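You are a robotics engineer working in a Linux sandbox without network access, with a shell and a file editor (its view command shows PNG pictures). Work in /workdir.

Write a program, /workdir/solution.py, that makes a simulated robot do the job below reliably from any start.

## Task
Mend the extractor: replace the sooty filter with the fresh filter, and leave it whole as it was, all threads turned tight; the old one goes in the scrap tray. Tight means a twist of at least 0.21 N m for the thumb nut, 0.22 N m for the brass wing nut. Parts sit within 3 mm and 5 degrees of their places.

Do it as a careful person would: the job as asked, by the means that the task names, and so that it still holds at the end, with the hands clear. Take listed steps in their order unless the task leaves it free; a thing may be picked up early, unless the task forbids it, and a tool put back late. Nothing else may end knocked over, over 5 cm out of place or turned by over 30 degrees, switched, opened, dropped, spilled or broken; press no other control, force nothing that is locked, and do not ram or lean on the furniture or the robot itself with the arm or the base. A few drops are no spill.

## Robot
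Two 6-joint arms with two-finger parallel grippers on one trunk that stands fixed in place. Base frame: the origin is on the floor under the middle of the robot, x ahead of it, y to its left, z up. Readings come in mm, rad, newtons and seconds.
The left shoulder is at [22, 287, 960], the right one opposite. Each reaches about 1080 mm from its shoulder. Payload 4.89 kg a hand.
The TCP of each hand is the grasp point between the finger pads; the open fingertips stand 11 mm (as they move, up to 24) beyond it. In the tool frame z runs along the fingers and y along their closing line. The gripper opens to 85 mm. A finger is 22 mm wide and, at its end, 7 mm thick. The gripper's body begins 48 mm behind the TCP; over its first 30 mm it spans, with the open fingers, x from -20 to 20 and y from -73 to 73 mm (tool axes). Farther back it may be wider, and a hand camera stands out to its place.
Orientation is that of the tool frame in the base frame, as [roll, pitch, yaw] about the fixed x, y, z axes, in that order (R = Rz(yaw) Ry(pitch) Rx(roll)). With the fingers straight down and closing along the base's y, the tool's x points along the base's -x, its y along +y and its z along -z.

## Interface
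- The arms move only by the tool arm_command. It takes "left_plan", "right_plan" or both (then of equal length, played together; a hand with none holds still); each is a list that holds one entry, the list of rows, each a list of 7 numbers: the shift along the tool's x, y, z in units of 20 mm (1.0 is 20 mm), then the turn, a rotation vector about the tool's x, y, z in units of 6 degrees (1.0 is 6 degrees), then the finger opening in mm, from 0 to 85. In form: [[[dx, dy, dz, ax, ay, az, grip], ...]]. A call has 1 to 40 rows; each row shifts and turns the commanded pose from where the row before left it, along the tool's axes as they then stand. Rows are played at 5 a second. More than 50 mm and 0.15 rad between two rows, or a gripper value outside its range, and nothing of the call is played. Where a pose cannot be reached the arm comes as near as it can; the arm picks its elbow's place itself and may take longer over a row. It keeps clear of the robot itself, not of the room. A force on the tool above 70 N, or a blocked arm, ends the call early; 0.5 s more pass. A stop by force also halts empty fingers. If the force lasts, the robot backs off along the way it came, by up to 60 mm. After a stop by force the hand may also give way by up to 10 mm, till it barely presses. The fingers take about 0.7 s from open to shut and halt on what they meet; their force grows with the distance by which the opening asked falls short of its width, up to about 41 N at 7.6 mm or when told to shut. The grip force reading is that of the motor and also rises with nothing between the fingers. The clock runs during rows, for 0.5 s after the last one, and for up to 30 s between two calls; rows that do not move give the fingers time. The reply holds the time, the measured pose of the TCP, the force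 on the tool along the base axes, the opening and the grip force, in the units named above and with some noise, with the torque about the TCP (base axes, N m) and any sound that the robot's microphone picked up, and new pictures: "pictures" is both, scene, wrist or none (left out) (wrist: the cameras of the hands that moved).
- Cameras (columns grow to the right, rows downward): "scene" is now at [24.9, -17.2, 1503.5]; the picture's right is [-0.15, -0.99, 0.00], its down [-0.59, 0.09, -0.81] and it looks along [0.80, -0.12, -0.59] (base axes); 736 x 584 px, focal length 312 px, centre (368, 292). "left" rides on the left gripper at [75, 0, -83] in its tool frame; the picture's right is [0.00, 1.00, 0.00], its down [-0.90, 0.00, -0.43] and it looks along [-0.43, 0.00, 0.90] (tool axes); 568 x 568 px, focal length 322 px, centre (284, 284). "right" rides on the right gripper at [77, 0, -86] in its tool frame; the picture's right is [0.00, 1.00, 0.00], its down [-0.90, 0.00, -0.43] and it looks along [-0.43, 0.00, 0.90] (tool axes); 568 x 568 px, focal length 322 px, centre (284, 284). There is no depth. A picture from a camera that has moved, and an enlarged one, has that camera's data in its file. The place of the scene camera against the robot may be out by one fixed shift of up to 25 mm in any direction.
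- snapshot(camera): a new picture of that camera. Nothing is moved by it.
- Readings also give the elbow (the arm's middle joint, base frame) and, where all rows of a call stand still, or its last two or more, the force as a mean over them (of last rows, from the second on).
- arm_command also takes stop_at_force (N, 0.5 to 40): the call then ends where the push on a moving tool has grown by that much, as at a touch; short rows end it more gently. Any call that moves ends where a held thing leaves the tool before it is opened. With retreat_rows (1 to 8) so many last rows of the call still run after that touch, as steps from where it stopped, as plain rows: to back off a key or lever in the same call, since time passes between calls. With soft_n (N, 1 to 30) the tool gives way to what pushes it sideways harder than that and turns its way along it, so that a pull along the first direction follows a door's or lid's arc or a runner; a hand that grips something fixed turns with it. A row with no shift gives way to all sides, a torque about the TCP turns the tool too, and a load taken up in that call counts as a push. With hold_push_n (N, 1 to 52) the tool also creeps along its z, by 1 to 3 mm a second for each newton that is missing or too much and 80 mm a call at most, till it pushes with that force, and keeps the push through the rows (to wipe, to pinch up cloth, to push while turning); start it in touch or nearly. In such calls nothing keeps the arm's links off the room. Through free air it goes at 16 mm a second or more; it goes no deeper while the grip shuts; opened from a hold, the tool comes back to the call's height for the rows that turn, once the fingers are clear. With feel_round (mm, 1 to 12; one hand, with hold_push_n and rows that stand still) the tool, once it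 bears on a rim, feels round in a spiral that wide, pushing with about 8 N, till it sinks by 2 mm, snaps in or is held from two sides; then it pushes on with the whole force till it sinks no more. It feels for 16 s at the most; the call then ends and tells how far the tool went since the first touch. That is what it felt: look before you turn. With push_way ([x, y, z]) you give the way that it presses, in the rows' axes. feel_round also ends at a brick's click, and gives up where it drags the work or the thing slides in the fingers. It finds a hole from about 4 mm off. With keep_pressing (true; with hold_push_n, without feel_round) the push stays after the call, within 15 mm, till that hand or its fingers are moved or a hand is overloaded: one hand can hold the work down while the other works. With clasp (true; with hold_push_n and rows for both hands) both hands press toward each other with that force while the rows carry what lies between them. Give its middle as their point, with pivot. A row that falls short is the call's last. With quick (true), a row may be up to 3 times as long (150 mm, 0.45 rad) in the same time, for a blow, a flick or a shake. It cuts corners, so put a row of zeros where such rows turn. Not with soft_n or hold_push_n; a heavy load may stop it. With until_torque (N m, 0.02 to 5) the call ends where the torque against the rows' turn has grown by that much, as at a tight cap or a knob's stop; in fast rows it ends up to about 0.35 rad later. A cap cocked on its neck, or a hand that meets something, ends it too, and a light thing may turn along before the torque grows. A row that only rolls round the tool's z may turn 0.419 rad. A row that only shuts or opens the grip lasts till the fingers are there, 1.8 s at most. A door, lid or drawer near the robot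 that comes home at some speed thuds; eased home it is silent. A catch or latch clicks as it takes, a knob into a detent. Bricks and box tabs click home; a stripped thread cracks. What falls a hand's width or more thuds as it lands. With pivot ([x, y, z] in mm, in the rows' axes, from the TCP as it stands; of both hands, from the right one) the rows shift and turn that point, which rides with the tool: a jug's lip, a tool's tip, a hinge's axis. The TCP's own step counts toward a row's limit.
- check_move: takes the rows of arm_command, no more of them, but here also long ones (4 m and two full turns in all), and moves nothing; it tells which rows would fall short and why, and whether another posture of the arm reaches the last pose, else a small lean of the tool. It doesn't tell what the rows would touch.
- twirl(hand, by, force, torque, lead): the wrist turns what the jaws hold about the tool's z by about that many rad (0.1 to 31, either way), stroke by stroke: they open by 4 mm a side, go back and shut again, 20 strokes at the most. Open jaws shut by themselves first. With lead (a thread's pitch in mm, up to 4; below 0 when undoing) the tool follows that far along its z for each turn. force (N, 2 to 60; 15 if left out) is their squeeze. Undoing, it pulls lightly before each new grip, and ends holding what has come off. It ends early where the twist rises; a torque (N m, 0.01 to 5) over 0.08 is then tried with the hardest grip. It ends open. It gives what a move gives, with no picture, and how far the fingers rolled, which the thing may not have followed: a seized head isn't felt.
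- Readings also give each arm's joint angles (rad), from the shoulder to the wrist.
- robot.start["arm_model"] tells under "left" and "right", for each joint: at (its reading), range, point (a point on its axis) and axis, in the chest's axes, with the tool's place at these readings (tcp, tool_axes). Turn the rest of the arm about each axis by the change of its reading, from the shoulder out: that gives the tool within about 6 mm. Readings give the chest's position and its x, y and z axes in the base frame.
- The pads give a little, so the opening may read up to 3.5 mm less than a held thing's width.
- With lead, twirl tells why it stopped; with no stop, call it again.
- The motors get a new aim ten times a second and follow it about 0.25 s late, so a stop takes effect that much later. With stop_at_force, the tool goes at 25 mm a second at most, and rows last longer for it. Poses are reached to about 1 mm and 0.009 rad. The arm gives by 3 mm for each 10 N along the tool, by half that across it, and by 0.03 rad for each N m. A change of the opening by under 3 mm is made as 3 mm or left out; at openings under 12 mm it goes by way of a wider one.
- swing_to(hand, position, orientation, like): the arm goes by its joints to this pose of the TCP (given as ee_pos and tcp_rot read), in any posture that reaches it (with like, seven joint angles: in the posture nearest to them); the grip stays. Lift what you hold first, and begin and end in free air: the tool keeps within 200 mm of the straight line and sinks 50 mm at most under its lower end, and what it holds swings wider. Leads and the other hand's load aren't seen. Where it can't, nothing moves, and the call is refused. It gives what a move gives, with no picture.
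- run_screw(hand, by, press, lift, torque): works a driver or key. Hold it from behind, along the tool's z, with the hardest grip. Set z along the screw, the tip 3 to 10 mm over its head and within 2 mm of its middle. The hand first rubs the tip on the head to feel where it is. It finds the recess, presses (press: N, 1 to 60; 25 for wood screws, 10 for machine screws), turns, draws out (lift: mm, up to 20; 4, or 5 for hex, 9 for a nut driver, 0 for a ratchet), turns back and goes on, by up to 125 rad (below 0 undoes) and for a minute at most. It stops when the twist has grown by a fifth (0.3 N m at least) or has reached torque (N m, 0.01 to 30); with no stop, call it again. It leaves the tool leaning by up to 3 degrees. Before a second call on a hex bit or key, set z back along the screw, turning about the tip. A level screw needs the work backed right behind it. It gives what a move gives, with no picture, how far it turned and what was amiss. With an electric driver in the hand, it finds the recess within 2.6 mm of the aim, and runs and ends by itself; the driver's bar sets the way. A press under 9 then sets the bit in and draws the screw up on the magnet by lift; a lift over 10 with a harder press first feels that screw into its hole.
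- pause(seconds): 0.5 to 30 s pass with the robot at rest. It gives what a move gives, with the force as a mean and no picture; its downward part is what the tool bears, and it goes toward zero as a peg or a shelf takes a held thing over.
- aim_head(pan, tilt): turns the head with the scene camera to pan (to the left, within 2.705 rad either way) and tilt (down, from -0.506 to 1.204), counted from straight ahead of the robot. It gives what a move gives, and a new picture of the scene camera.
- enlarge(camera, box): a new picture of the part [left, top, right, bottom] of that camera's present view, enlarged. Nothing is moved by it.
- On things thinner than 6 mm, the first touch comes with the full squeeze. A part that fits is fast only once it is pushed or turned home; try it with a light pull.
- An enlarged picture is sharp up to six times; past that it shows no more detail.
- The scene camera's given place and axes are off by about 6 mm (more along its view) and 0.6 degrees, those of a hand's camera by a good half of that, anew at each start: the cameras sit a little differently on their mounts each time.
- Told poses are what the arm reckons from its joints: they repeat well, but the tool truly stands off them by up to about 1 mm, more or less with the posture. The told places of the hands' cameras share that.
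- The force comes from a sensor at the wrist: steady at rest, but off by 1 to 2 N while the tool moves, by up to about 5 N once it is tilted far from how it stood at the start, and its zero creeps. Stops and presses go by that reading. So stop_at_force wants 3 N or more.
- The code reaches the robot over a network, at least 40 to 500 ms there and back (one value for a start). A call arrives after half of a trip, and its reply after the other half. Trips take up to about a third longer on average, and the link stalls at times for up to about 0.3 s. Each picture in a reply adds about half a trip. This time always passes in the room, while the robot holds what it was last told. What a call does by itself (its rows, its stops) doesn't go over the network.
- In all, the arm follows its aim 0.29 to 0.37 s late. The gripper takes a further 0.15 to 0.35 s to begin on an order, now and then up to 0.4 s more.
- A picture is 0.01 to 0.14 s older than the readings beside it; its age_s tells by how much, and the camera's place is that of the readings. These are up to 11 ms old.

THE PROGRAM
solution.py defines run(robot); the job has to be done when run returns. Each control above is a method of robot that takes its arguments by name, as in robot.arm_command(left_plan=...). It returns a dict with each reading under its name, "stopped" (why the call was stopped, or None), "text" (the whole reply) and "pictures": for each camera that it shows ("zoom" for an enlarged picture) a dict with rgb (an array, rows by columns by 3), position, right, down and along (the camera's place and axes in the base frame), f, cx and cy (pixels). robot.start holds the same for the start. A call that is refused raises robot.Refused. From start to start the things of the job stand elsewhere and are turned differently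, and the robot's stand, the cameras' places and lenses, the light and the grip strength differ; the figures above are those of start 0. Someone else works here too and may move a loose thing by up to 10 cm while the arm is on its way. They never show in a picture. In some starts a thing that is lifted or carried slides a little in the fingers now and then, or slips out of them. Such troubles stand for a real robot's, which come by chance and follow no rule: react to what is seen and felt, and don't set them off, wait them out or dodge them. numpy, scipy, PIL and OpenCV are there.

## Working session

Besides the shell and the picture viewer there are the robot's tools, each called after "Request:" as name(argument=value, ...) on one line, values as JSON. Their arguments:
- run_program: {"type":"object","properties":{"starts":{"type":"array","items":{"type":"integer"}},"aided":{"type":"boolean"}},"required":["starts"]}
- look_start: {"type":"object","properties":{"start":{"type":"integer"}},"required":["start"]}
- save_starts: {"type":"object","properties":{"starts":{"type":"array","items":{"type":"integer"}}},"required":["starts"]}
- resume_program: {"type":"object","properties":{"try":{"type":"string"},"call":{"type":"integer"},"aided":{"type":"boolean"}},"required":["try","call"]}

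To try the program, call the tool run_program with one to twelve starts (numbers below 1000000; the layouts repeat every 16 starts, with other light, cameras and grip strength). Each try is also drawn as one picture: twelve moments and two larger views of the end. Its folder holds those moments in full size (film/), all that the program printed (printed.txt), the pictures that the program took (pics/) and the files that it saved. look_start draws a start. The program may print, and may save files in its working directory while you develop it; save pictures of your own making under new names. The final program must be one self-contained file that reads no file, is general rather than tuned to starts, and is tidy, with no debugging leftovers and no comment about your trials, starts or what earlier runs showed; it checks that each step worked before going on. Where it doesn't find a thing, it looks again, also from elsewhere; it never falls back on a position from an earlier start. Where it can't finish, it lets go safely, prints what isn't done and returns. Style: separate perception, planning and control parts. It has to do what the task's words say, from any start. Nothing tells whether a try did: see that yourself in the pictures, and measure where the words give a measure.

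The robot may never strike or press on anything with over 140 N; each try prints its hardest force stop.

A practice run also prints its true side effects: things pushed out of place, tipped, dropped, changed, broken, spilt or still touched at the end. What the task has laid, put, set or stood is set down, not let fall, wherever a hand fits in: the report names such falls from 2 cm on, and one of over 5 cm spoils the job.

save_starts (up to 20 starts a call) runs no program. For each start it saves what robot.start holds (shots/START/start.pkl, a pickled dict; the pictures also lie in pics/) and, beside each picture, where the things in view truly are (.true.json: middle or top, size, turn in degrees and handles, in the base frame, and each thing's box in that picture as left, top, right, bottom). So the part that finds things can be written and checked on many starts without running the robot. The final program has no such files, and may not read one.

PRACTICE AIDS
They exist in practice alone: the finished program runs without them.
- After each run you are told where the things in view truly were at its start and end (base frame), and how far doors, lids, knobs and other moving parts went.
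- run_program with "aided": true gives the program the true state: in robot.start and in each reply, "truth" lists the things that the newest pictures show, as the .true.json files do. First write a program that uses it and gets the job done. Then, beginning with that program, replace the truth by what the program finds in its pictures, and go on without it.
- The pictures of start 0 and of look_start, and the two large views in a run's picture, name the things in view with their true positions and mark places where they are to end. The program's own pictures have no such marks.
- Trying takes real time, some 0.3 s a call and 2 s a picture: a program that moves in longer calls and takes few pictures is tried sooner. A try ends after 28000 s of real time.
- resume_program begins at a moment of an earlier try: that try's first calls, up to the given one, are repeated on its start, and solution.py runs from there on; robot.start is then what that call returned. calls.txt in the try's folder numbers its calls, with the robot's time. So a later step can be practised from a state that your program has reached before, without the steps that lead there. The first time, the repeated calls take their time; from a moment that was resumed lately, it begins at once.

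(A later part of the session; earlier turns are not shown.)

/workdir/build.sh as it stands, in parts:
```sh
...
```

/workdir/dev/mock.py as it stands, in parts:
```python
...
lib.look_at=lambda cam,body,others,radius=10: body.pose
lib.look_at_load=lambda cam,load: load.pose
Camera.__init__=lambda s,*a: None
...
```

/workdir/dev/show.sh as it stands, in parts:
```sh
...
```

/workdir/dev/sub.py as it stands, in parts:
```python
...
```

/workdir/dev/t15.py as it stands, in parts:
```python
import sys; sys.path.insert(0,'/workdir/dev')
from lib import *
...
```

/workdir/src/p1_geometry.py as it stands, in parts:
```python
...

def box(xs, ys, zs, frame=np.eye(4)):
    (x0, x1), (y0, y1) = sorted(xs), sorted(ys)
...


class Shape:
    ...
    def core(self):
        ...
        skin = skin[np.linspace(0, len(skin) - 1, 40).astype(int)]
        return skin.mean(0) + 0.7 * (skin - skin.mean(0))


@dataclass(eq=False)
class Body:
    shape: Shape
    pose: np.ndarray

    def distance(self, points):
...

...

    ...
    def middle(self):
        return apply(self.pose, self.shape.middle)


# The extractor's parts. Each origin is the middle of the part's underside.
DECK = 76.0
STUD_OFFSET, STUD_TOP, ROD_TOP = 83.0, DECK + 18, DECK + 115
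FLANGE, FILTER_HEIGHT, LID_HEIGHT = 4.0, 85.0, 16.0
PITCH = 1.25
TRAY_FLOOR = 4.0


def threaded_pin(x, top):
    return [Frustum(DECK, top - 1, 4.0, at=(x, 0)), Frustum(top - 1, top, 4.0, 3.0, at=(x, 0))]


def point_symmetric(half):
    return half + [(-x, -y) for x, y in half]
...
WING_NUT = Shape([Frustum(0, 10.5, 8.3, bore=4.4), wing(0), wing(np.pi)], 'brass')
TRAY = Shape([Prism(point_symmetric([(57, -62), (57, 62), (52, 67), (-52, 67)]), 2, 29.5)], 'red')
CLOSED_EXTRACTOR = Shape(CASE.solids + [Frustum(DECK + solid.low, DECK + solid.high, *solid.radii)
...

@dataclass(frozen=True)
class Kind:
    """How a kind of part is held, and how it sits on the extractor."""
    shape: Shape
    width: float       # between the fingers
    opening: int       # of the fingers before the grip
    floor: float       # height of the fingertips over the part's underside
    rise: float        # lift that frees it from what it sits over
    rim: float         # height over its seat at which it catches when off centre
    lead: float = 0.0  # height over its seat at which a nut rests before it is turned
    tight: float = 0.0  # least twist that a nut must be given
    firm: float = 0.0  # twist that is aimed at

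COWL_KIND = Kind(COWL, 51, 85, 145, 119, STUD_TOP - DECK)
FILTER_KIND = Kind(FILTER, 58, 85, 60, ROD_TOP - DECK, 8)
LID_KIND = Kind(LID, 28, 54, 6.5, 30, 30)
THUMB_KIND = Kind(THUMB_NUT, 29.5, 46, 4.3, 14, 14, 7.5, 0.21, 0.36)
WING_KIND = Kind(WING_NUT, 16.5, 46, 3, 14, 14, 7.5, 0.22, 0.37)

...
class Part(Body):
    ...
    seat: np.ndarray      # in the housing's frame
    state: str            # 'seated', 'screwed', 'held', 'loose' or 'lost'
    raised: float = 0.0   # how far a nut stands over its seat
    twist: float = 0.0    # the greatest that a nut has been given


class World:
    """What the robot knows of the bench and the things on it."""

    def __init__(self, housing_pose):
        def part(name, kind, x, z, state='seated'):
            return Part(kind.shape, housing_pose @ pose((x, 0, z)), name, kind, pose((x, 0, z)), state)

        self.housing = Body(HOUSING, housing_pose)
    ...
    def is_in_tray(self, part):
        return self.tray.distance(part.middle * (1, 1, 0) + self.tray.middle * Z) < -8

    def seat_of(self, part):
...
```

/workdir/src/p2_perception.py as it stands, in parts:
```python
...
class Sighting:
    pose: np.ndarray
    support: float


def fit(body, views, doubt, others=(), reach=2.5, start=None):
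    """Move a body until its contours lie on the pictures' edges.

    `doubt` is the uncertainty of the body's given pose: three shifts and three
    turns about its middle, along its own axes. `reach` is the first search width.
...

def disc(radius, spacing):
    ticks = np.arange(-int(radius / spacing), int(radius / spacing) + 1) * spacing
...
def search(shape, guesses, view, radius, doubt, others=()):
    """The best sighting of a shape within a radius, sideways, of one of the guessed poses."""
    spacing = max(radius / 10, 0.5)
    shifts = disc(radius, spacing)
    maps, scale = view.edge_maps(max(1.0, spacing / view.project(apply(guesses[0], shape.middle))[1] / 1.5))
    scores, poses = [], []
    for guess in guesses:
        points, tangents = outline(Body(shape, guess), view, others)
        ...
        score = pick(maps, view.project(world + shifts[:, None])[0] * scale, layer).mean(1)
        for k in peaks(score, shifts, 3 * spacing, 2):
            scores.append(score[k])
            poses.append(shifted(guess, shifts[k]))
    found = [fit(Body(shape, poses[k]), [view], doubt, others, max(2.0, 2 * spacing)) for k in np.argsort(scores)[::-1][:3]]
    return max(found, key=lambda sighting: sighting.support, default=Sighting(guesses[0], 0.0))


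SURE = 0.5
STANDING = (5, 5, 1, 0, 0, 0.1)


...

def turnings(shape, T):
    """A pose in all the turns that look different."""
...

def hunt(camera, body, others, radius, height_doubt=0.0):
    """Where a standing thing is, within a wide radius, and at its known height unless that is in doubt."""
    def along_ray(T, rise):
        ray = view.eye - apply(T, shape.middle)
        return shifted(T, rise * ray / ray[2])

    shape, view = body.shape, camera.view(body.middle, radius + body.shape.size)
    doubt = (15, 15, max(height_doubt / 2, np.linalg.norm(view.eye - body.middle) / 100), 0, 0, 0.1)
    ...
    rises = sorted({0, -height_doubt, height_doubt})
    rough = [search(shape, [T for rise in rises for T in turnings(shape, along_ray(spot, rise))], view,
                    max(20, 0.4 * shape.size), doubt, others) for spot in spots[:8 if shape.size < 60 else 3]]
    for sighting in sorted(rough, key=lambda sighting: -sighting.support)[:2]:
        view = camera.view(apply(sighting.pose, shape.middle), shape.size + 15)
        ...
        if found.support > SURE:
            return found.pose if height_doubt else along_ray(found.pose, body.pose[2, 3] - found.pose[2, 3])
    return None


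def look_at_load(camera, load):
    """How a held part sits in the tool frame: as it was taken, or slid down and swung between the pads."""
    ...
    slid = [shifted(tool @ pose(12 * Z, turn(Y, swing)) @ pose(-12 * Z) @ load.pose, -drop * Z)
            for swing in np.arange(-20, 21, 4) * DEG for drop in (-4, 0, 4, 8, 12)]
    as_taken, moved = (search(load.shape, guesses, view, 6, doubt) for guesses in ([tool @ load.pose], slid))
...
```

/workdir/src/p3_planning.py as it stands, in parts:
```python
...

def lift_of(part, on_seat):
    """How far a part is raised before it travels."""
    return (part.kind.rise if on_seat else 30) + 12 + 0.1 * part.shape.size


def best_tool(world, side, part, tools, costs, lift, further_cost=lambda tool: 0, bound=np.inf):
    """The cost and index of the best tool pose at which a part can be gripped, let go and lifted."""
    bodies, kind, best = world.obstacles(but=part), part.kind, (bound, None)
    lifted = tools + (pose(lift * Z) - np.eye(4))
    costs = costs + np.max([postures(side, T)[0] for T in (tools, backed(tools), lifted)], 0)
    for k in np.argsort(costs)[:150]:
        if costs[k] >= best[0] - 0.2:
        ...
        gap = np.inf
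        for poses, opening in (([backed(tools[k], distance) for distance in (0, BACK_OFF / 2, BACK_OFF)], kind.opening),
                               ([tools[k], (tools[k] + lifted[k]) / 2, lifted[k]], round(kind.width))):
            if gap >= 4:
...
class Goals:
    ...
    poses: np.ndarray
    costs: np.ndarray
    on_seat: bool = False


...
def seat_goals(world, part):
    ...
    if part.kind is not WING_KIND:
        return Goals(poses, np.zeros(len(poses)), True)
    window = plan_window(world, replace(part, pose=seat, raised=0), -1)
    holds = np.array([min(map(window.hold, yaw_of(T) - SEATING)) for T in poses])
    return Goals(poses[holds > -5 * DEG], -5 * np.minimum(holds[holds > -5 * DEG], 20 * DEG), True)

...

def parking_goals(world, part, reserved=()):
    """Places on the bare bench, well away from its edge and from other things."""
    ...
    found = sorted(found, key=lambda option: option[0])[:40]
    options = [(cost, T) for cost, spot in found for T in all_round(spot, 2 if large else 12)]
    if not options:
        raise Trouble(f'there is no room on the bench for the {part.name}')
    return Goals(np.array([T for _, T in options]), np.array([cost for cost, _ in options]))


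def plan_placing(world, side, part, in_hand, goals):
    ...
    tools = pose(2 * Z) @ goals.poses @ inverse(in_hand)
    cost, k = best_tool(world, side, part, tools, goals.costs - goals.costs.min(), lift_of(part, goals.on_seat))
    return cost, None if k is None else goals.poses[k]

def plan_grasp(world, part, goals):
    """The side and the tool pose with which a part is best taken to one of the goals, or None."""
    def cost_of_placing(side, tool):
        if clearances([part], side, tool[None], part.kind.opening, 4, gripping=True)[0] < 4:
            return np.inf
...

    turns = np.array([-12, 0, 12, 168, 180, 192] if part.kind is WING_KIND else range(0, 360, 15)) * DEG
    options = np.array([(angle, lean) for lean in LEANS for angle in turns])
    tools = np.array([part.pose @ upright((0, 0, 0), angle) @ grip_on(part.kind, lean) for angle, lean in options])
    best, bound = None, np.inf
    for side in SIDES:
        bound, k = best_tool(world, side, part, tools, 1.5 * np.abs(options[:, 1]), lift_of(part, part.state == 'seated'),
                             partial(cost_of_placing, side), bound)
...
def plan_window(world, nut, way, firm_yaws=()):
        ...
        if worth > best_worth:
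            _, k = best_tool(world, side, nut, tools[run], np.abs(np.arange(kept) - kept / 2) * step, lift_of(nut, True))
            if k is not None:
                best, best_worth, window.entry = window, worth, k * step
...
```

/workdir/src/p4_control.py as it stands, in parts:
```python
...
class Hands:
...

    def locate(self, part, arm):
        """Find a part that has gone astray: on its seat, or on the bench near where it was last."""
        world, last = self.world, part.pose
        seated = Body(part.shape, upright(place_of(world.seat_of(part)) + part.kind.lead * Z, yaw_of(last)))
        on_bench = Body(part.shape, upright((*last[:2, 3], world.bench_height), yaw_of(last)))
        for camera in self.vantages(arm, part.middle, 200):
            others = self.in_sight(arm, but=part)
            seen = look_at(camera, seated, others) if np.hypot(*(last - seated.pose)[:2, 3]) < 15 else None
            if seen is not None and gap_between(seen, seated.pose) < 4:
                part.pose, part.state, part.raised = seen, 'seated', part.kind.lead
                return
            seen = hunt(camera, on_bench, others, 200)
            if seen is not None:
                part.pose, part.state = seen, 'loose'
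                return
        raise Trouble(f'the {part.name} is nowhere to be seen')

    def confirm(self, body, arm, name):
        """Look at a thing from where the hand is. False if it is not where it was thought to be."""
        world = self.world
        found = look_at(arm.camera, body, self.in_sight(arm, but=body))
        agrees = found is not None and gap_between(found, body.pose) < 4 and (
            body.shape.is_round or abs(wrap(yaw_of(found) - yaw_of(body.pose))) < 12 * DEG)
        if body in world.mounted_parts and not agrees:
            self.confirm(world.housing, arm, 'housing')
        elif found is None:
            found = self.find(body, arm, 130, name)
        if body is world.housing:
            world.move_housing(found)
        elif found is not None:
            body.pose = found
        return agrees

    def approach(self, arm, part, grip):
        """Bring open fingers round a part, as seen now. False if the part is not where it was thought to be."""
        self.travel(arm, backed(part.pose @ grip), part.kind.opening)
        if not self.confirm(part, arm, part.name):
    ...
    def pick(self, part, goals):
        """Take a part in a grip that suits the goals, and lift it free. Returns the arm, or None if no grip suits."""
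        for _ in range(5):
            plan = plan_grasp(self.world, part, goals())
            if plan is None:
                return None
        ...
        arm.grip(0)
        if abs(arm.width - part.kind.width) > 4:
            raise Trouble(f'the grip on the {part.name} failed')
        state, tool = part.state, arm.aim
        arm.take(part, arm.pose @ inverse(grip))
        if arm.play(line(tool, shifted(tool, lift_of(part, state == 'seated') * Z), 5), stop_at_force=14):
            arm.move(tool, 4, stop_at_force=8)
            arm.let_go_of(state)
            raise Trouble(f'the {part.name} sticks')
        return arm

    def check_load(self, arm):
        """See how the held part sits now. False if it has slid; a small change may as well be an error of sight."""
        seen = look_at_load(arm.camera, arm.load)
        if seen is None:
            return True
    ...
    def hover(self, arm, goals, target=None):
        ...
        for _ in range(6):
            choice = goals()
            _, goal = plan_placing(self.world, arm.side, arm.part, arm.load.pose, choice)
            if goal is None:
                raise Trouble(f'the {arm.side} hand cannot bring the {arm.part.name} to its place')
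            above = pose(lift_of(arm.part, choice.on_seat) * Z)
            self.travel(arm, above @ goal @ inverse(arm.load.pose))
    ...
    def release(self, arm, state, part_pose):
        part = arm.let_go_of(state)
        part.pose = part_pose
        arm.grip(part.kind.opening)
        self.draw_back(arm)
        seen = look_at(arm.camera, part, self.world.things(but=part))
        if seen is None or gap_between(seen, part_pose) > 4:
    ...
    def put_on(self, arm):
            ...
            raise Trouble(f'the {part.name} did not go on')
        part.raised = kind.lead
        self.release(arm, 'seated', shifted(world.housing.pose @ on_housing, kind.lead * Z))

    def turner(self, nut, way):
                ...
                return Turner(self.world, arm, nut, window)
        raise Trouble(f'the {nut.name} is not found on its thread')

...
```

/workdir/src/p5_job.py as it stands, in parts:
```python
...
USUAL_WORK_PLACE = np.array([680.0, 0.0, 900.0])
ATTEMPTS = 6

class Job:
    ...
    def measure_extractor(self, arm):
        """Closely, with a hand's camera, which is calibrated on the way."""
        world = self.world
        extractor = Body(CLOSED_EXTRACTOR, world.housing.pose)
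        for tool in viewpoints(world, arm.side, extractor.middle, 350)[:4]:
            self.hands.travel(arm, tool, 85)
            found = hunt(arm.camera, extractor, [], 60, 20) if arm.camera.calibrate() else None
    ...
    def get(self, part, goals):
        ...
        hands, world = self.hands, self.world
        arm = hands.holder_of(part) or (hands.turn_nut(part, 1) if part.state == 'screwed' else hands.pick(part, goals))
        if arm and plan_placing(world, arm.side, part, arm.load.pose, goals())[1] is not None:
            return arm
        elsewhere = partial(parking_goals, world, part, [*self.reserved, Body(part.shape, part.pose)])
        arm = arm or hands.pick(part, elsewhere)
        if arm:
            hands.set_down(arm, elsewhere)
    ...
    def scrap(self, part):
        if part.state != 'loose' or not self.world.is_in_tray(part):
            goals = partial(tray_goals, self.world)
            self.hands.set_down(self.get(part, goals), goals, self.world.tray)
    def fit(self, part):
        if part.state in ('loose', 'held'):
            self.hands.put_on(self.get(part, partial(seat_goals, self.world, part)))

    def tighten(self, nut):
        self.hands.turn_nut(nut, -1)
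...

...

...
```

View /tmp/m.png

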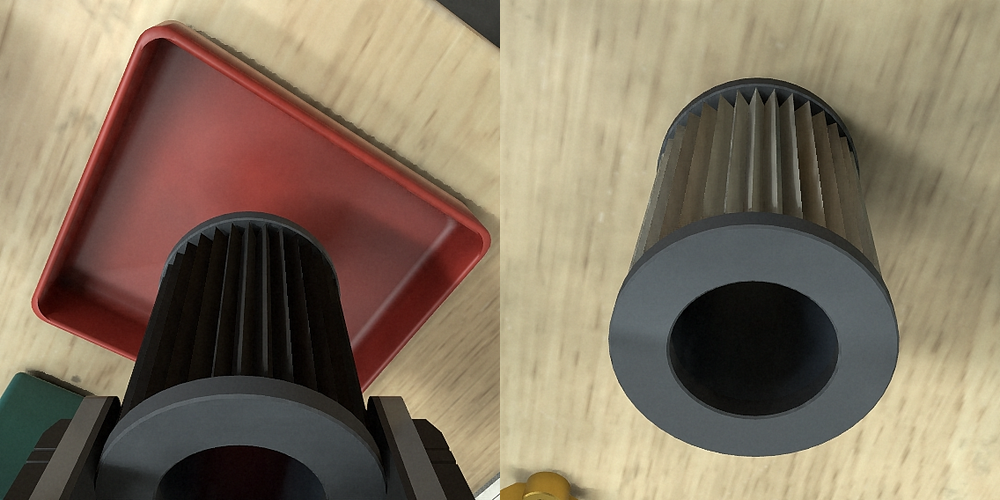

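```bash
cd /workdir; cp -r src dev/src_037; cat > /tmp/e.py <<'EOF'
import sys; sys.path.insert(0,'/workdir/dev')
from sub import *
G,P,L,C,J=['src/p%s.py'%n for n in('1_geometry','2_perception','3_planning','4_control','5_job')]
sub(G,
('''def box(xs, ys, zs, frame=np.eye(4)):''','''class Basin(Prism):
    """A prism that is hollow, with thin walls, and open at the top."""

    def distance(self, points):
        outside = [points @ normal - offset for normal, offset in zip(self.normals, self.offsets)]
        return np.maximum(reduce(np.maximum, outside), -2.5 - reduce(np.maximum, outside[:-1]))


def box(xs, ys, zs, frame=np.eye(4)):'''),
('''        return skin.mean(0) + 0.7 * (skin - skin.mean(0))
''','''        return skin.mean(0) + 0.7 * (skin - skin.mean(0))

    def resting(self, tilt, roll=0.0):
        """The pose on the plane z = 0, tipped towards x, with the middle over the origin."""
        axes = turn(Y, tilt) @ turn(Z, roll)
        return pose(np.append(-(axes @ self.middle)[:2], -(self.skin @ axes[2]).min()), axes)
'''),
('''        return apply(self.pose, self.shape.middle)

''','''        return apply(self.pose, self.shape.middle)

    @property
    def bottom(self):
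        return apply(self.pose, self.shape.skin)[:, 2].min()

    @property
    def is_tipped(self):
        return tilt_of(self.pose) > 30 * DEG

    def agrees_with(self, other_pose):
        axes = (2,) if self.shape.is_round else (0, 2)
        turned = any(self.pose[:3, k] @ other_pose[:3, k] < np.cos(12 * DEG) for k in axes)
        return gap_between(self.pose, other_pose) < 4 and not turned

'''),
("TRAY = Shape([Prism(point_symmetric([(57, -62), (57, 62), (52, 67), (-52, 67)]), 2, 29.5)], 'red')",
 "TRAY = Shape([Basin(point_symmetric([(57, -62), (57, 62), (52, 67), (-52, 67)]), 2, 29.5)], 'red')"),
('''@dataclass(frozen=True)
class Kind:''','''@dataclass(frozen=True)
class Tumble:
    """How a kind of part lies when it has tipped over, and how it is stood up again. Angles in degrees."""
    rests: tuple  # pairs of tilt and roll
    width: float  # between the fingers
    waist: float  # where it is gripped, from its underside
    tilts: tuple  # at which it may be let go, best first


@dataclass(frozen=True)
class Kind:'''),
('''    shape: Shape
    width: float       # between''','''    shape: Shape
    tumble: Tumble
    width: float       # between'''),
('''COWL_KIND = Kind(COWL, 51''','''COWL_TUMBLE = Tumble(((96, 60), (96, 90), (96, 120)), 51, 158, (0,))
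FILTER_TUMBLE = Tumble(((90, 0),), 58, 55, (0, 10))
LID_TUMBLE = Tumble(((180, 0),), 58, 2, (45, 55, 63, 70))
THUMB_TUMBLE = Tumble(((90, 0), (180, 0)), 29.5, 12, (0, 12, 22, 90))
WING_TUMBLE = Tumble(((90, 72), (90, 90), (90, 108), (121, 90)), 36, 15, (0, 12, 22, 30, 90))
COWL_KIND = Kind(COWL, COWL_TUMBLE, 51'''),
('Kind(FILTER, 58','Kind(FILTER, FILTER_TUMBLE, 58'),('Kind(LID, 28','Kind(LID, LID_TUMBLE, 28'),
('Kind(THUMB_NUT, 29.5','Kind(THUMB_NUT, THUMB_TUMBLE, 29.5'),('Kind(WING_NUT, 16.5','Kind(WING_NUT, WING_TUMBLE, 16.5'),
("""'held', 'loose' or 'lost'""","""'held', 'loose', 'fallen' or 'lost'"""),
('''    twist: float = 0.0    # the greatest that a nut has been given
''','''    twist: float = 0.0    # the greatest that a nut has been given

    @property
    def width(self):
        return self.kind.tumble.width if self.is_tipped else self.kind.width

    @property
    def opening(self):
        return min(round(self.width) + 24, 85) if self.is_tipped else self.kind.opening
'''),
('''        return self.tray.distance(part.middle * (1, 1, 0) + self.tray.middle * Z) < -8
''','''        return np.all(np.abs(apply(inverse(self.tray.pose), part.middle)[:2]) < TRAY.skin.max(0)[:2] - 8)

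    def is_over_seat(self, part, part_pose):
        return np.hypot(*(part_pose - self.seat_of(part))[:2, 3]) < 15
'''))

between(P,'def fit(body, views','def disc(','''def fit(body, view, doubt, others, reach, start):
    """Move a body from a starting pose until its contours lie on a picture's edges.

    `doubt` is the uncertainty of the body's given pose: three shifts and three
    turns about its middle. `reach` is the first search width.
    """
    doubt, shape, T = np.asarray(doubt, float), body.shape, start
    for round_ in range(9):
        if round_ % 4 == 0:
            points, tangents = outline(Body(shape, T), view, others)
        if len(points) < 8:
            return Sighting(T, 0.0)
        world, middle = apply(T, points), apply(T, shape.middle)
        pixels, normals, grain = picture_normals(view, world, tangents @ T[:3, :3].T)
        noise = np.hypot(max(0.15, shape.size / 250), 0.5 * grain)
        width = np.maximum(reach * 0.65 ** round_, 3 * noise)
        offset, strength = nearest_edges(view, pixels, normals, width / grain)
        miss = offset * grain
        across = np.column_stack([np.sum((view.project(world + 0.1 * axis)[0] - pixels) * normals, 1)
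                                  for axis in (X, Y, Z)]) * grain[:, None] / 0.1
        agreement = strength * np.maximum(1 - (miss / width) ** 2, 0) ** 2
        J = np.c_[across, np.cross(world - middle, across)] * doubt
        weight = agreement / noise ** 2 * min(1, 30 / len(points))
        drift = np.r_[middle - body.middle, Rotation.from_matrix(T[:3, :3] @ body.pose[:3, :3].T).as_rotvec()]
        step = doubt * np.linalg.solve(J.T @ (J * weight[:, None]) + np.eye(6),
                                       J.T @ (weight * miss) - drift / np.where(doubt > 0, doubt, np.inf))
        T = pose(middle + step[:3], turn(step[3:], 1)) @ shifted(T, -middle)
    return Sighting(T, agreement.mean())


''')
sub(P,
('''    scores, poses = [], []
    for guess in guesses:''','''    starts = []
    for guess in guesses:'''),
('''        for k in peaks(score, shifts, 3 * spacing, 2):
            scores.append(score[k])
            poses.append(shifted(guess, shifts[k]))
    found = [fit(Body(shape, poses[k]), [view], doubt, others, max(2.0, 2 * spacing)) for k in np.argsort(scores)[::-1][:3]]
    return max(found, key=lambda sighting: sighting.support, default=Sighting(guesses[0], 0.0))
''','''        starts += [(score[k], guess, shifts[k]) for k in peaks(score, shifts, 3 * spacing, 2)]
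    return best_of(fit(Body(shape, guess), view, doubt, others, max(2.0, 2 * spacing), shifted(guess, shift))
                   for _, guess, shift in sorted(starts, key=lambda start: -start[0])[:3])
'''),
('''    spacing = max(radius / 10, 0.5)
''','''    if not guesses:
        return best_of([])
    spacing = max(radius / 10, 0.5)
'''),
('''    support: float

''','''    support: float


def best_of(sightings):
    return max(sightings, key=lambda sighting: sighting.support, default=Sighting(np.eye(4), 0.0))

'''),
('''STANDING = (5, 5, 1, 0, 0, 0.1)
''','''STANDING, LYING, ASKEW = (5, 5, 1, 0, 0, 0.1), (5, 5, 1, 0.08, 0.08, 0.1), (5, 5, 5, 0.1, 0.1, 0.1)
'''))
between(P,'def turnings(','def hunt(','''def turnings(shape, T, most=np.pi):
    """A pose in all the turns about the vertical, up to an angle, that look different."""
    step = 15 * DEG if shape.size < 30 else 10 * DEG
    period = 2 * np.pi if abs(T[2, 2]) < 0.9 else step if shape.is_round else np.pi
    angles = wrap(np.arange(round(period / step)) * step, period)
    return [swung(T, apply(T, shape.middle), angle) for angle in angles if abs(angle) <= most]


def look_at(camera, body, others, radius=10):
    """Where a thing is, if it is near its known place."""
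    view = camera.view(body.middle, body.shape.size + radius)
    guesses = turnings(body.shape, body.pose, np.pi if body.shape.size < 30 and not body.is_tipped else 16 * DEG)
    found = search(body.shape, guesses, view, radius, STANDING if tilt_of(body.pose) < DEG else LYING, others)
    return found.pose if found.support > SURE else None


def along_sight(view, shape, T, rise):
    """A pose raised along the line of sight."""
    ray = view.eye - apply(T, shape.middle)
    return shifted(T, rise * ray / ray[2])


''')
sub(P,
('''    def along_ray(T, rise):
        ray = view.eye - apply(T, shape.middle)
        return shifted(T, rise * ray / ray[2])

''',''),
('''    rough = [search(shape, [T for rise in rises for T in turnings(shape, along_ray(spot, rise))], view,
                    max(20, 0.4 * shape.size), doubt, others) for spot in spots[:8 if shape.size < 60 else 3]]
''','''    rough = [search(shape, [T for rise in rises for T in turnings(shape, along_sight(view, shape, spot, rise))], view,
                    max(20, 0.4 * shape.size), doubt, others) for spot in spots[:8 if shape.size < 60 else 3]]
'''),
('''            return found.pose if height_doubt else along_ray(found.pose, body.pose[2, 3] - found.pose[2, 3])
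    return None
''','''            return along_sight(view, shape, found.pose, 0 if height_doubt else (body.pose - found.pose)[2, 3])
    return None


def look_at_seat(camera, part, seat, others):
    """How a part sits that has fallen on its pins, be it home or caught on them."""
    heights = np.arange(part.kind.lead, part.kind.rim + 4, 6)
    guesses = [T for height in heights for T in turnings(part.shape, shifted(seat, height * Z))]
    found = search(part.shape, guesses, camera.view(apply(seat, part.shape.middle), part.shape.size + 30), 8, ASKEW, others)
    return found.pose if found.support > SURE + 0.1 else None


def hunt_fallen(camera, part, bench_height, others, radius):
    """Where and how a part lies that has fallen on the bench, into the tray or on the extractor."""
    def lies(point, rest):
        """The poses in one rest, on whatever bears the part along the line of sight to a point."""
        middle = apply(rest, shape.middle)
        for level in bench_height + np.array([DECK + FLANGE, DECK, TRAY_FLOOR, 0]):
            T = along_sight(view, shape, shifted(rest, point - middle), level + middle[2] - point[2])
            under, within = (min(o.distance(apply(T, shape.middle) - drop * Z) for o in others) for drop in (middle[2] + 2, 0))
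            if within > 0 and (under < 0 or level == bench_height):
                return turnings(shape, T)
        return []

    shape = part.shape
    rests = [shape.resting(tilt * DEG, roll * DEG) for tilt, roll in ((0, 0), *part.kind.tumble.rests)]
    place = pose((*part.middle[:2], bench_height))
    view = camera.view(place_of(place), radius + shape.size)
    spots = [apply(T, shape.middle) for T in colour_spots(Body(shape, place), view, radius, 8 if shape.size < 60 else 3)]
    rough = [search(shape, [T for rest in rests for T in lies(spot, rest)], view, max(12, 0.5 * shape.size),
                    (15, 15, 2, 0, 0, 0.1), others) for spot in spots]
    for sighting in sorted(rough, key=lambda sighting: -sighting.support)[:2]:
        if sighting.support > SURE / 2:
            point = apply(sighting.pose, shape.middle)
            view = camera.view(point, shape.size + 15)
            found = best_of(search(shape, lies(point, rest), view, 8, LYING if k else STANDING, others)
                            for k, rest in enumerate(rests))
            if found.support > SURE:
                return found.pose
    return None
'''),
('''def look_at_load(camera, load):''','''def look_at_load(camera, load, most_swing):'''),
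('''            for swing in np.arange(-20, 21, 4) * DEG for drop in (-4, 0, 4, 8, 12)]''',
 '''            for swing in np.arange(-most_swing, most_swing + DEG, 4 * DEG) for drop in (-4, 0, 4, 8, 12)]'''))

sub(L,
('''def lift_of(part, on_seat):
    """How far a part is raised before it travels."""
    return (part.kind.rise if on_seat else 30) + 12 + 0.1 * part.shape.size
''','''def lift_of(world, part, part_pose):
    """How far a part is raised from a pose before it travels; one that lies may swing down as it rises."""
    free = part.kind.rise if world.is_over_seat(part, part_pose) else 30
    return free + 12 + (1.2 if tilt_of(part_pose) > 80 * DEG else 0.1) * part.shape.size
'''),
('''    bodies, kind, best = world.obstacles(but=part), part.kind, (bound, None)
    lifted = tools + (pose(lift * Z) - np.eye(4))
    costs = costs + np.max([postures(side, T)[0] for T in (tools, backed(tools), lifted)], 0)
''','''    bodies, best = world.obstacles(but=part), (bound, None)
    lifted = tools + (pose(lift * Z) - np.eye(4))
    usable = np.abs(tools[:, 2, 1]) < 0.3
    depths = (tools[usable, 2, :3] @ hand_shape(round(part.width)).skin.T).min(1)
    usable[usable] = tools[usable, 2, 3] + depths > world.bench_height
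    costs = np.where(usable, costs, np.inf) + np.max([postures(side, T)[0] for T in (tools, backed(tools), lifted)], 0)
'''),
('BACK_OFF)], kind.opening),','BACK_OFF)], part.opening),'),('lifted[k]], round(kind.width))):','lifted[k]], round(part.width))):'),
('''    costs: np.ndarray
    on_seat: bool = False
''','''    costs: np.ndarray
'''),
('np.zeros(len(poses)), True)','np.zeros(len(poses)))'),('20 * DEG), True)','20 * DEG))'),
('''def parking_goals(world, part, reserved=()):''','''def attitudes(part):
    """How a part may be left on the bench, with costs: upright or, if it has tipped over, leaning less than now."""
    if not part.is_tipped:
        return [(np.eye(4), 0)]
    now = tilt_of(part.pose) / DEG
    rolls = np.arange(12) * np.pi / 6 if now > 160 else [np.arctan2(part.pose[2, 1], -part.pose[2, 0])]
    yaw = 0 if part.shape.size < 60 else -rolls[0]
    return [(upright((0, 0, 0), yaw) @ part.shape.resting(tilt * DEG, roll), tilt / 40)
            for tilt in part.kind.tumble.tilts if tilt < now - 25 for roll in rolls]


def parking_goals(world, part, reserved=()):'''),
('''    options = [(cost, T) for cost, spot in found for T in all_round(spot, 2 if large else 12)]
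    if not options:
        raise Trouble(f'there is no room on the bench for the {part.name}')
    return Goals(np.array([T for _, T in options]), np.array([cost for cost, _ in options]))
''','''    if not found:
        raise Trouble(f'there is no room on the bench for the {part.name}')
    spots = [(T, cost) for cost, spot in found for T in all_round(spot, 2 if large else 12)]
    options = [(T @ attitude, cost + extra) for attitude, extra in attitudes(part) for T, cost in spots]
    return Goals(*map(np.array, zip(*options)))
'''),
('''goals.costs - goals.costs.min(), lift_of(part, goals.on_seat))''','''goals.costs - goals.costs.min(), lift_of(world, part, goals.poses[0]))'''),
('''def plan_grasp(world, part, goals):''','''def grips(part):
    """Tool poses round a part, each with its lean."""
    if not part.is_tipped:
        turns = np.array([-12, 0, 12, 168, 180, 192] if part.kind is WING_KIND else range(0, 360, 15)) * DEG
        return [(part.pose @ upright((0, 0, 0), angle) @ grip_on(part.kind, lean), lean) for lean in LEANS for angle in turns]
    turns = np.arange(0, 360, 30 if tilt_of(part.pose) > 160 * DEG else 180) * DEG
    heading = np.arctan2(part.pose[1, 0], part.pose[0, 0]) if len(turns) > 2 else np.arctan2(part.pose[1, 2], part.pose[0, 2])
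    waist, floor, found = apply(part.pose, part.kind.tumble.waist * Z), part.bottom + 1.5, []
    for angle, lean in itertools.product(turns, LEANS):
        axes = tool_axes(heading + angle, lean)
        tip = waist + 9 * axes[:, 2]
        tip[2] = max(tip[2], floor + 11 * abs(np.sin(lean)))
        found.append((pose(tip - fingertip(part.width) * axes[:, 2], axes), lean))
    return found


def plan_grasp(world, part, goals):'''),
('tool[None], part.kind.opening, 4','tool[None], part.opening, 4'),
('''    turns = np.array([-12, 0, 12, 168, 180, 192] if part.kind is WING_KIND else range(0, 360, 15)) * DEG
    options = np.array([(angle, lean) for lean in LEANS for angle in turns])
    tools = np.array([part.pose @ upright((0, 0, 0), angle) @ grip_on(part.kind, lean) for angle, lean in options])
''','''    tools, leans = map(np.array, zip(*grips(part)))
'''),
('''1.5 * np.abs(options[:, 1]), lift_of(part, part.state == 'seated'),''','''1.5 * np.abs(leans), lift_of(world, part, part.pose),'''),
('''            _, k = best_tool(world, side, nut, tools[run], np.abs(np.arange(kept) - kept / 2) * step, lift_of(nut, True))
''','''            off_middle = np.abs(np.arange(kept) - kept / 2) * step
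            _, k = best_tool(world, side, nut, tools[run], off_middle, lift_of(world, nut, nut.pose))
'''))

between(C,'    def locate(self','    def approach(','''    def locate(self, part, arm):
        """Find a part that has gone astray near where it was last: on its pins, or wherever it has fallen."""
        world = self.world
        for camera in self.vantages(arm, np.append(part.middle[:2], world.bench_height + DECK / 2), 200):
            others = self.in_sight(arm, but=part)
            seen = look_at_seat(camera, part, world.seat_of(part), others) if world.is_over_seat(part, part.pose) else None
            if seen is None:
                seen = hunt_fallen(camera, part, world.bench_height, others, 200)
            if seen is not None:
                part.pose = seen
                part.state = 'fallen' if part.is_tipped or part.bottom > world.bench_height + TRAY_FLOOR / 2 else 'loose'
                return
        raise Trouble(f'the {part.name} is nowhere to be seen')

    def confirm(self, body, arm, name):
        """Look at a thing from where the hand is. False if it is not where it was thought to be."""
        world = self.world
        found = look_at(arm.camera, body, self.in_sight(arm, but=body))
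        agrees = found is not None and body.agrees_with(found)
        if body in world.mounted_parts and not agrees:
            self.confirm(world.housing, arm, 'housing')
        elif found is None and body in world.parts:
            body.state = 'lost'
            self.locate(body, arm)
        elif found is None:
            found = self.find(body, arm, 130, name)
        if body is world.housing:
            world.move_housing(found)
        elif found is not None:
            body.pose = found
        return agrees

''')
sub(C,
('backed(part.pose @ grip), part.kind.opening)','backed(part.pose @ grip), part.opening)'),
('''        if abs(arm.width - part.kind.width) > 4:
            raise Trouble(f'the grip on the {part.name} failed')
        state, tool = part.state, arm.aim
        arm.take(part, arm.pose @ inverse(grip))
        if arm.play(line(tool, shifted(tool, lift_of(part, state == 'seated') * Z), 5), stop_at_force=14):
            arm.move(tool, 4, stop_at_force=8)
            arm.let_go_of(state)
            raise Trouble(f'the {part.name} sticks')
        return arm
''','''        if not part.kind.width - 4 < arm.width < part.width + 4:
            raise Trouble(f'the grip on the {part.name} failed')
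        state, tool = part.state, arm.aim
        arm.take(part, arm.pose @ inverse(grip))
        if arm.play(line(tool, shifted(tool, lift_of(world, part, part.pose) * Z), 5), stop_at_force=14):
            arm.move(tool, 4, stop_at_force=8)
            arm.let_go_of('screwed' if part.kind.tight and world.is_over_seat(part, part.pose) else state)
            raise Trouble(f'the {part.name} sticks')
        if part.is_tipped:
            self.check_load(arm)
        return arm
'''),
('''        for _ in range(5):
            plan = plan_grasp(self.world, part, goals())
''','''        world = self.world
        for _ in range(5):
            plan = plan_grasp(world, part, goals())
'''),
('''        seen = look_at_load(arm.camera, arm.load)
''','''        is_unwieldy = arm.part.is_tipped and arm.part.kind is COWL_KIND
        seen = look_at_load(arm.camera, arm.load, (100 if is_unwieldy else 20) * DEG)
'''),
('''            choice = goals()
            _, goal = plan_placing(self.world, arm.side, arm.part, arm.load.pose, choice)''','''            _, goal = plan_placing(self.world, arm.side, arm.part, arm.load.pose, goals())'''),
('above = pose(lift_of(arm.part, choice.on_seat) * Z)','above = pose(lift_of(self.world, arm.part, goal) * Z)'),
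('''        part = arm.let_go_of(state)
        part.pose = part_pose
        arm.grip(part.kind.opening)
        self.draw_back(arm)
''','''        opening, part = arm.part.opening, arm.let_go_of(state)
        part.pose = part_pose
        arm.grip(opening)
        self.draw_back(arm)
        if tilt_of(part_pose) > DEG:
            part.state = 'lost'
            return self.locate(part, arm)
'''),
('''        part.raised = kind.lead
        self.release(arm, 'seated', shifted(world.housing.pose @ on_housing, kind.lead * Z))
''','''        part.raised, felt = kind.lead, (arm.pose - tool())[:2, 3]
        self.release(arm, 'seated', shifted(world.housing.pose @ on_housing, (*felt, kind.lead)))
'''))

sub(J,
('''        arm = hands.holder_of(part) or (hands.turn_nut(part, 1) if part.state == 'screwed' else hands.pick(part, goals))
        if arm and plan_placing(world, arm.side, part, arm.load.pose, goals())[1] is not None:
            return arm
''','''        arm = hands.holder_of(part)
        if not part.is_tipped:
            arm = arm or (hands.turn_nut(part, 1) if part.state == 'screwed' else hands.pick(part, goals))
        if arm and not part.is_tipped and plan_placing(world, arm.side, part, arm.load.pose, goals())[1] is not None:
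            return arm
'''),
('''        if part.state != 'loose' or not self.world.is_in_tray(part):
''','''        is_down = part.state == 'loose' or part.state == 'fallen' and part.is_tipped
        if not (is_down and self.world.is_in_tray(part)):
'''),
('''        if part.state in ('loose', 'held'):
            self.hands.put_on(self.get(part, partial(seat_goals, self.world, part)))
''','''        if part.state not in ('seated', 'screwed'):
            self.hands.put_on(self.get(part, partial(seat_goals, self.world, part)))
'''),
('ATTEMPTS = 6','ATTEMPTS = 8'))
EOF
python /tmp/e.py && ./build.sh && cd dev && sed -i 's/lambda cam,load: load.pose/lambda cam,load,m: load.pose/' mock.py && OMP_NUM_THREADS=1 timeout 500 python mock.py "[3,1]"
```

```text
1861 solution.py
3 (769, 33) |p:rig U(r W58 l-63) r h125 l-63 [  60 -200] |p:lef U(l W114 l15) l h155 l15 [  20 -140] |p:cow l h165 l30 [-160 -180] |p:thu U(l W180 l8) l h155 l8 [ -20 -200] |p:lid r h180 l15 [ 280 -180] |s:soo l h165 l15 [-215    0] |f:fre r h210 l22  |f:lid r h210 l15  |f:thu r h210 l15  |t:thu T(l W180 l8 a156 hold51) |f:cow l h150 l30  |f:lef l h163 l15  |t:lef T(l W114 l15 a107 hold34) |f:rig r h108 l-30  |t:rig T(r W58 l-63 a82 hold3) 30s
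1 (698, 33) |p:rig U(r W92 l15) r h185 l15 [ 220 -180] |p:lef U(l W114 l15) l h155 l15 [ -40 -140] |p:cow l h165 l22 [-200 -180] |p:thu U(l W180 l-0) l h155 l-0 [ -40 -200] |p:lid r h180 l8 [ 320 -200] |s:soo l h165 l8 [-215    0] |f:fre l h165 l8  |f:lid r h210 l8  |f:thu l h165 l-0  |t:thu T(l W180 l-0 a160 hold47) |f:cow l h150 l15  |f:lef l h163 l15  |t:lef T(l W114 l15 a107 hold34) |f:rig r h323 l15  |t:rig T(r W92 l15 a105 hold14) 24s
```

```bash
cd /workdir; cat > /tmp/e.py <<'EOF'
import sys; sys.path.insert(0,'/workdir/dev')
from sub import *
G,P,L,C,J=['src/p%s.py'%n for n in('1_geometry','2_perception','3_planning','4_control','5_job')]
sub(C,("""        raise Trouble(f'the {nut.name} is not found on its thread')""","""        nut.state = 'lost'
        raise Trouble(f'the {nut.name} is not found on its thread')"""))
sub(J,("""        self.hands.turn_nut(nut, -1)
""","""        self.fit(nut)
        self.hands.turn_nut(nut, -1)
"""),
("""            steps += [(self.fit, part)] + ([(self.tighten, part)] if part.kind.tight else [])
""","""            steps.append((self.tighten if part.kind.tight else self.fit, part))
"""))
EOF
python /tmp/e.py
cat > dev/mkresume.py <<'EOF'
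import sys,pickle,base64,zlib
run,call,skip=sys.argv[1],sys.argv[2],int(sys.argv[3])
b=base64.b64encode(zlib.compress(open(f'/workdir/runs/{run}/state_{call}.pkl','rb').read())).decode()
open('/tmp/resume.py','w').write(f'''
import base64 as _b64, zlib as _zl
_ST=_pickle.loads(_zl.decompress(_b64.b64decode("{b}")))
_init=Job.__init__
def _jinit(s,robot):
    st=dict(robot.pause(seconds=0.5)); st['pictures']={{c:robot.snapshot(camera=c)['pictures'][c] for c in('left','right','scene')}}
    robot.start=st; _init(s,robot)
Job.__init__=_jinit
def _survey(s):
    h=s.hands; w=s.world=h.world=World(_ST['housing']); w.tray=Body(TRAY,_ST['tray'])
    w.bench=Bench.__new__(Bench); w.bench.rooms=_ST['rooms']; w.bench.frame=_ST['frame']
    for p,v in zip(w.parts,_ST['parts']): p.pose,p.state,p.raised,p.twist=v
    for k,a in h.arms.items():
        _,a.opening,a.last_opening,name,load,a.camera.mount,a.camera.shift=_ST['arms'][k]
        if name: a.part=[p for p in w.parts if p.name==name][0]; a.load=Body(a.part.shape,load)
    h.scene.mount,h.scene.shift=_ST['scene']
    if w.cowl.state=='seated' and w.new_filter.state=='loose': s.reserved=[Body(COWL,parking_goals(w,w.cowl).poses[0])]
    h.recover()
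Job.survey=_survey
_ps=Job.plan_steps
Job.plan_steps=lambda s:_ps(s)[{skip}:]
''')
EOF
cat > dev/drops.py <<'EOF'

# drop parts on purpose and let the job put them in order again
def _truth_of(p):
    name=_NAMES[id(p.shape)][0]; c=p.middle
    os_=[o for o in _S['truth'] if o['name'].endswith(name if p.shape is not FILTER else p.name) and 'centre' in o]
    o=min(os_,key=lambda o:np.linalg.norm(o['centre']-c),default=None)
    return 'none' if o is None else 'true %s tilt %s'%(np.array(o['centre'])-c,o['tilt'])
_wrap(Hands,'locate',None,lambda r,s,p,arm:_log('LOCATED',p.name,p.state,_d(p.pose),_truth_of(p)))
def _drop(s,part,tilt,height):
    h,w=s.hands,s.world; rng=_S.setdefault('rng',np.random.default_rng(_SEED))
    goals=partial(parking_goals,w,part,[])
    arm=s.get(part,goals)
    for _ in range(300):
        spot=parking_goals(w,part).poses; spot=spot[rng.integers(len(spot))]
        if part.shape.size<60 and w.bench.room_at(place_of(spot)[None])[0]<45 and _<200: continue
        spot=spot if part.shape.size>60 else upright(place_of(spot),rng.uniform(0,6.3))
        T=shifted(spot@part.shape.resting(tilt*DEG,rng.uniform(0,6.3)),height*Z)@inverse(arm.load.pose)
        if abs(T[2,1])<0.35 and clearances(w.obstacles(),arm.side,np.array([T,backed(T)]),85 if part.width>40 else 50,8).min()>=5:
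            try: h.travel(arm,T); break
            except Trouble as t:
                if not arm.part: raise
    else: _log('no drop pose'); return h.set_down(arm,goals)
    op=part.opening; arm.let_go_of('lost'); arm.grip(op); _log('DROPPED',part.name,tilt,height,_d(part.pose))
def _dropsteps(s):
    w=s.world; by={p.name[:3]:p for p in w.parts}; steps=[]
    for name,tilt,height in _DROPS:
        def drop(part,tilt=tilt,height=height):
            if not _S.get('done')==(id(drop),part.state): _drop(s,part,tilt,height)
            s.hands.recover()
        steps+=[(drop,by[name]),(s.park,by[name])]
    return steps
Job.plan_steps=_dropsteps
_ins=Job.insist
def _insist(s,step,part):
    try:
        if step.__name__=='drop': _log('=== drop',part.name); step(part) if part.state=='loose' else _log('skipped')
        else:
            if part.state=='lost': s.hands.recover()
            _ins(s,step,part); _log('RESULT',part.name,part.state,_d(part.pose),_truth_of(part))
    except s.troubles as t:
        _log('FAILED',step.__name__,part.name,t)
        if step.__name__!='drop' and part.state=='lost': part.state='gone'; part.pose=pose((0,0,-900))
Job.insist=_insist
print=lambda *a,**k: _print(*a,**k) if 'file' in k or str(a[0])[:3] in('END','CRA') else _log('>>>',*a)
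EOF
python dev/mkresume.py 037_start1 333 0
cat > /tmp/d.py <<'EOF'
_SEED=1
_DROPS=[('lef',70,15),('rig',80,30),('thu',75,8),('fre',60,3),('lef',0,110),('thu',0,110),('lid',0,110),('rig',95,10),('lid',100,25),('thu',120,25)]
EOF
./build.sh /tmp/resume.py /tmp/d.py dev/drops.py
```

```text
1930 solution.py
```

Request:
resume_program(try="037_start1", call=333, aided=true)

```text
start 1: the program ran to its end; ended at 1212 s after 174 calls; force stops 0; side effects: fume nut on the floor; picture: runs/038_start1/film.png
truly, at the start (base frame, mm): fresh filter middle [642.0, -129.0, 942.0], turned -119.0 degrees; intake cowl middle [698.0, 33.0, 1062.0], turned -45.0 degrees; brass wing nut middle [639.0, 92.0, 990.0], turned -45.0 degrees; brass wing nut middle [757.0, -26.0, 990.0], turned -45.0 degrees; fume scrap top [546.0, 185.0, 904.0], turned -45.0 degrees; scrap tray middle [546.0, 185.0, 915.0], turned -45.0 degrees; extractor housing middle [698.0, 33.0, 995.0], turned -45.0 degrees
truly, at the end (base frame, mm): 
truly, parts that move: left workbench drawer slides from 0 (shut) to 415 (open) mm: 0 at the start, 0 to 0 on the way, 0 at the end
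END real 598 pics 40
```

```bash
cd /workdir; dev/show.sh 038_start1 0 5000 150 | grep -v "load \|approach\|confirm" | head -70
```

```text
 807.9 #6 === drop left wing nut
 812.5 #7 travel left [572.8 -36.8 977.7] h153 l-0 off 0.6
 823.4 #14 no drop pose
 831.5 #15 travel left [558.7 -22.9 972.4] h153 l0 off 0.4
 837.9 #19 lower -> -1.2 lat [0.2 0.1] w 16.5
 841.8 #22 release wing nut p7 sup 0.83 [558.4 -22.6 900.4] y-14 ERR [0.4 -0.6 0.9]
 845.5 #24 === park left wing nut real 401
 845.5 #24 RESULT left wing nut loose [558.4 -22.6 900.4] y-14 true [-0.4 0.6 -0.9] tilt 0
 845.5 #24 === drop right wing nut
 851.9 #25 travel left [350. 450. 1260.] h180 l-0 off 2.0
 858.1 #26 travel right [716.1 -263.9 978.4] h205 l-0 off 0.8
 881.0 #34 travel right [742.4 -279.7 951.5] h89 l-80 off 0.8
 882.9 #35 DROPPED right wing nut 80 30 [742.8 -253.5 946.6] y101 t80
 886.1 #39 <genexpr><best_of wing nut p11 sup 0.36 [752.5 -217.6 901.4] y-45 ERR [-0.5 -3.6 4.9] yaw -37 truetilt 123
 886.1 #39 <genexpr><best_of wing nut p11 sup 0.38 [751. -226.1 909.4] y123 t91 ERR [5. -4.3 2.3] yaw -49 truetilt 123
 886.1 #39 <genexpr><best_of wing nut p11 sup 0.37 [755.7 -203.9 908.6] y-14 t89 ERR [0.4 -0.1 1.9] yaw -6 truetilt 123
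 886.1 #39 <genexpr><best_of wing nut p11 sup 0.39 [750.8 -225.4 909.2] y-174 t89 ERR [0.2 -1.2 2.4] yaw 14 truetilt 123
 886.1 #39 <genexpr><best_of wing nut p11 sup 0.87 [752.1 -224.4 914.5] y172 t123 ERR [0.4 -1.7 1.8] yaw -0 truetilt 123
 886.1 #39 LOCATED right wing nut fallen [752.1 -224.4 914.5] y172 t123 true [-0.4 1.7 -1.8] tilt 123
 886.1 #39 === park right wing nut real 429
 900.0 #40 travel right [758.4 -180.2 971.8] h82 l30 off 0.8
 918.4 #49 travel right [747.3 -338.9 967.8] h104 l-62 off 0.8
 925.0 #53 lower -> -2.2 lat [-0.3 0.2] w 36.1
 928.6 #57 <genexpr><best_of wing nut p17 sup 0.80 [746.1 -328.6 900.2] y16 ERR [1.1 -0.6 0.7]
 928.6 #57 <genexpr><best_of wing nut p17 sup 0.29 [750.6 -337.7 909.4] y-177 t90 ERR [2.6 0.3 -0.6] yaw -13
 928.6 #57 <genexpr><best_of wing nut p17 sup 0.31 [746.5 -335.7 908.9] y-175 t92 ERR [1.1 2.8 -1.5] yaw -11
 928.6 #57 <genexpr><best_of wing nut p17 sup 0.30 [763.8 -324.6 909.2] y-70 t90 ERR [8.3 3.5 -0.7] yaw -86
 928.6 #57 <genexpr><best_of wing nut p17 sup 0.44 [747.8 -335.5 912.5] y-165 t119 ERR [0.5 1.4 -2.6] yaw -1
 928.6 #57 LOCATED right wing nut loose [746.1 -328.6 900.2] y16 true [-1.1 0.6 -0.7] tilt 0
 928.6 #57 >>> Trying again: no hand could take the right wing nut straight to its place.
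 951.0 #59 RESULT right wing nut loose [746.1 -328.6 900.2] y16 true [-1.1 0.6 -0.7] tilt 0
 951.0 #59 === drop thumb nut
 957.3 #60 travel right [530.7 -107.2 978.2] h195 l-0 off 0.7
 967.0 #67 no drop pose
 976.4 #68 travel right [700.4 -249. 972.8] h195 l0 off 0.8
 982.9 #72 lower -> -1.4 lat [0.3 -0.4] w 28.8
 986.5 #75 release thumb nut p21 sup 0.86 [700.5 -249.9 900.2] y-165 ERR [1.5 0.1 0.2]
 990.0 #77 === park thumb nut real 493
 990.0 #77 RESULT thumb nut loose [700.5 -249.9 900.2] y-165 true [-1.3 -0. -0.2] tilt 0
 990.0 #77 === drop fresh filter
 995.6 #78 travel right [350. -450. 1260.] h180 l-0 off 1.8
1001.3 #79 travel left [642.6 -130.1 1030.4] h150 l-0 off 0.2
1018.3 #87 travel left [494.6 -117.1 968.7] h229 l60 off 1.2
1020.0 #88 DROPPED fresh filter 60 3 [540.4 -66.1 929.4] y36 t60
1023.3 #92 <genexpr><best_of filter p25 sup 0.24 [456.9 -147. 901.2] y0 ERR [-39.1 -38. 14.7] yaw 0 truetilt 91
1023.3 #92 <genexpr><best_of filter p25 sup 0.50 [468.7 -147.7 928.3] y50 t90 ERR [-0.2 -5.9 -0.3] yaw 0 truetilt 91
1023.3 #92 LOCATED fresh filter fallen [468.7 -147.7 928.3] y50 t90 true [0.2 5.9 0.3] tilt 91
1023.3 #92 === park fresh filter real 512
1038.4 #93 travel left [350. 450. 1260.] h180 l-0 off 0.6
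1045.0 #94 travel right [516.9 -89.3 985.6] h230 l-20 off 1.0
1048.2 #96 travel right [520.8 -83.4 984.4] h229 l-20 off 0.5
1067.0 #105 travel right [749.9 -279. 1012.7] h195 l60 off 1.7
1074.0 #109 lower -> 0.2 lat [-0. -0.2] w 56.8
1077.6 #113 <genexpr><best_of filter p32 sup 0.74 [749.5 -279.8 901.8] y-0 no truth
1077.6 #113 <genexpr><best_of filter p32 sup 0.34 [803.6 -220. 933.5] y-69 t89 no truth
1077.6 #113 LOCATED fresh filter loose [749.5 -279.8 901.8] y-0 none
1077.6 #113 >>> Trying again: no hand could take the fresh filter straight to its place.
1090.5 #115 RESULT fresh filter loose [749.5 -279.8 901.8] y-0 none
1090.5 #115 === drop left wing nut
1096.3 #116 travel right [350. -450. 1260.] h180 l-0 off 1.1
1103.9 #117 travel left [558.4 -22.6 977.8] h154 l-0 off 0.7
1117.6 #125 travel left [530.5 -107.8 1038.4] h146 l-0 off 0.3
1119.3 #126 !! heard: thud
1119.3 #126 DROPPED left wing nut 0 110 [530.6 -107.9 1011.2] y-22 t0
1122.5 #130 <genexpr><best_of wing nut p36 sup 0.66 [530.3 -108. 900.5] y9 no truth
1122.5 #130 <genexpr><best_of wing nut p36 sup 0.34 [534.6 -97.2 908.6] y-31 t87 no truth
1122.5 #130 <genexpr><best_of wing nut p36 sup 0.29 [537.5 -102.8 909. ] y-33 t90 no truth
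1122.5 #130 <genexpr><best_of wing nut p36 sup 0.33 [539.4 -97.5 908.9] y1 t88 no truth
1122.5 #130 <genexpr><best_of wing nut p36 sup 0.32 [528.6 -106.1 913.7] y44 t121 no truth
1122.5 #130 LOCATED left wing nut loose [530.3 -108. 900.5] y9 none
```

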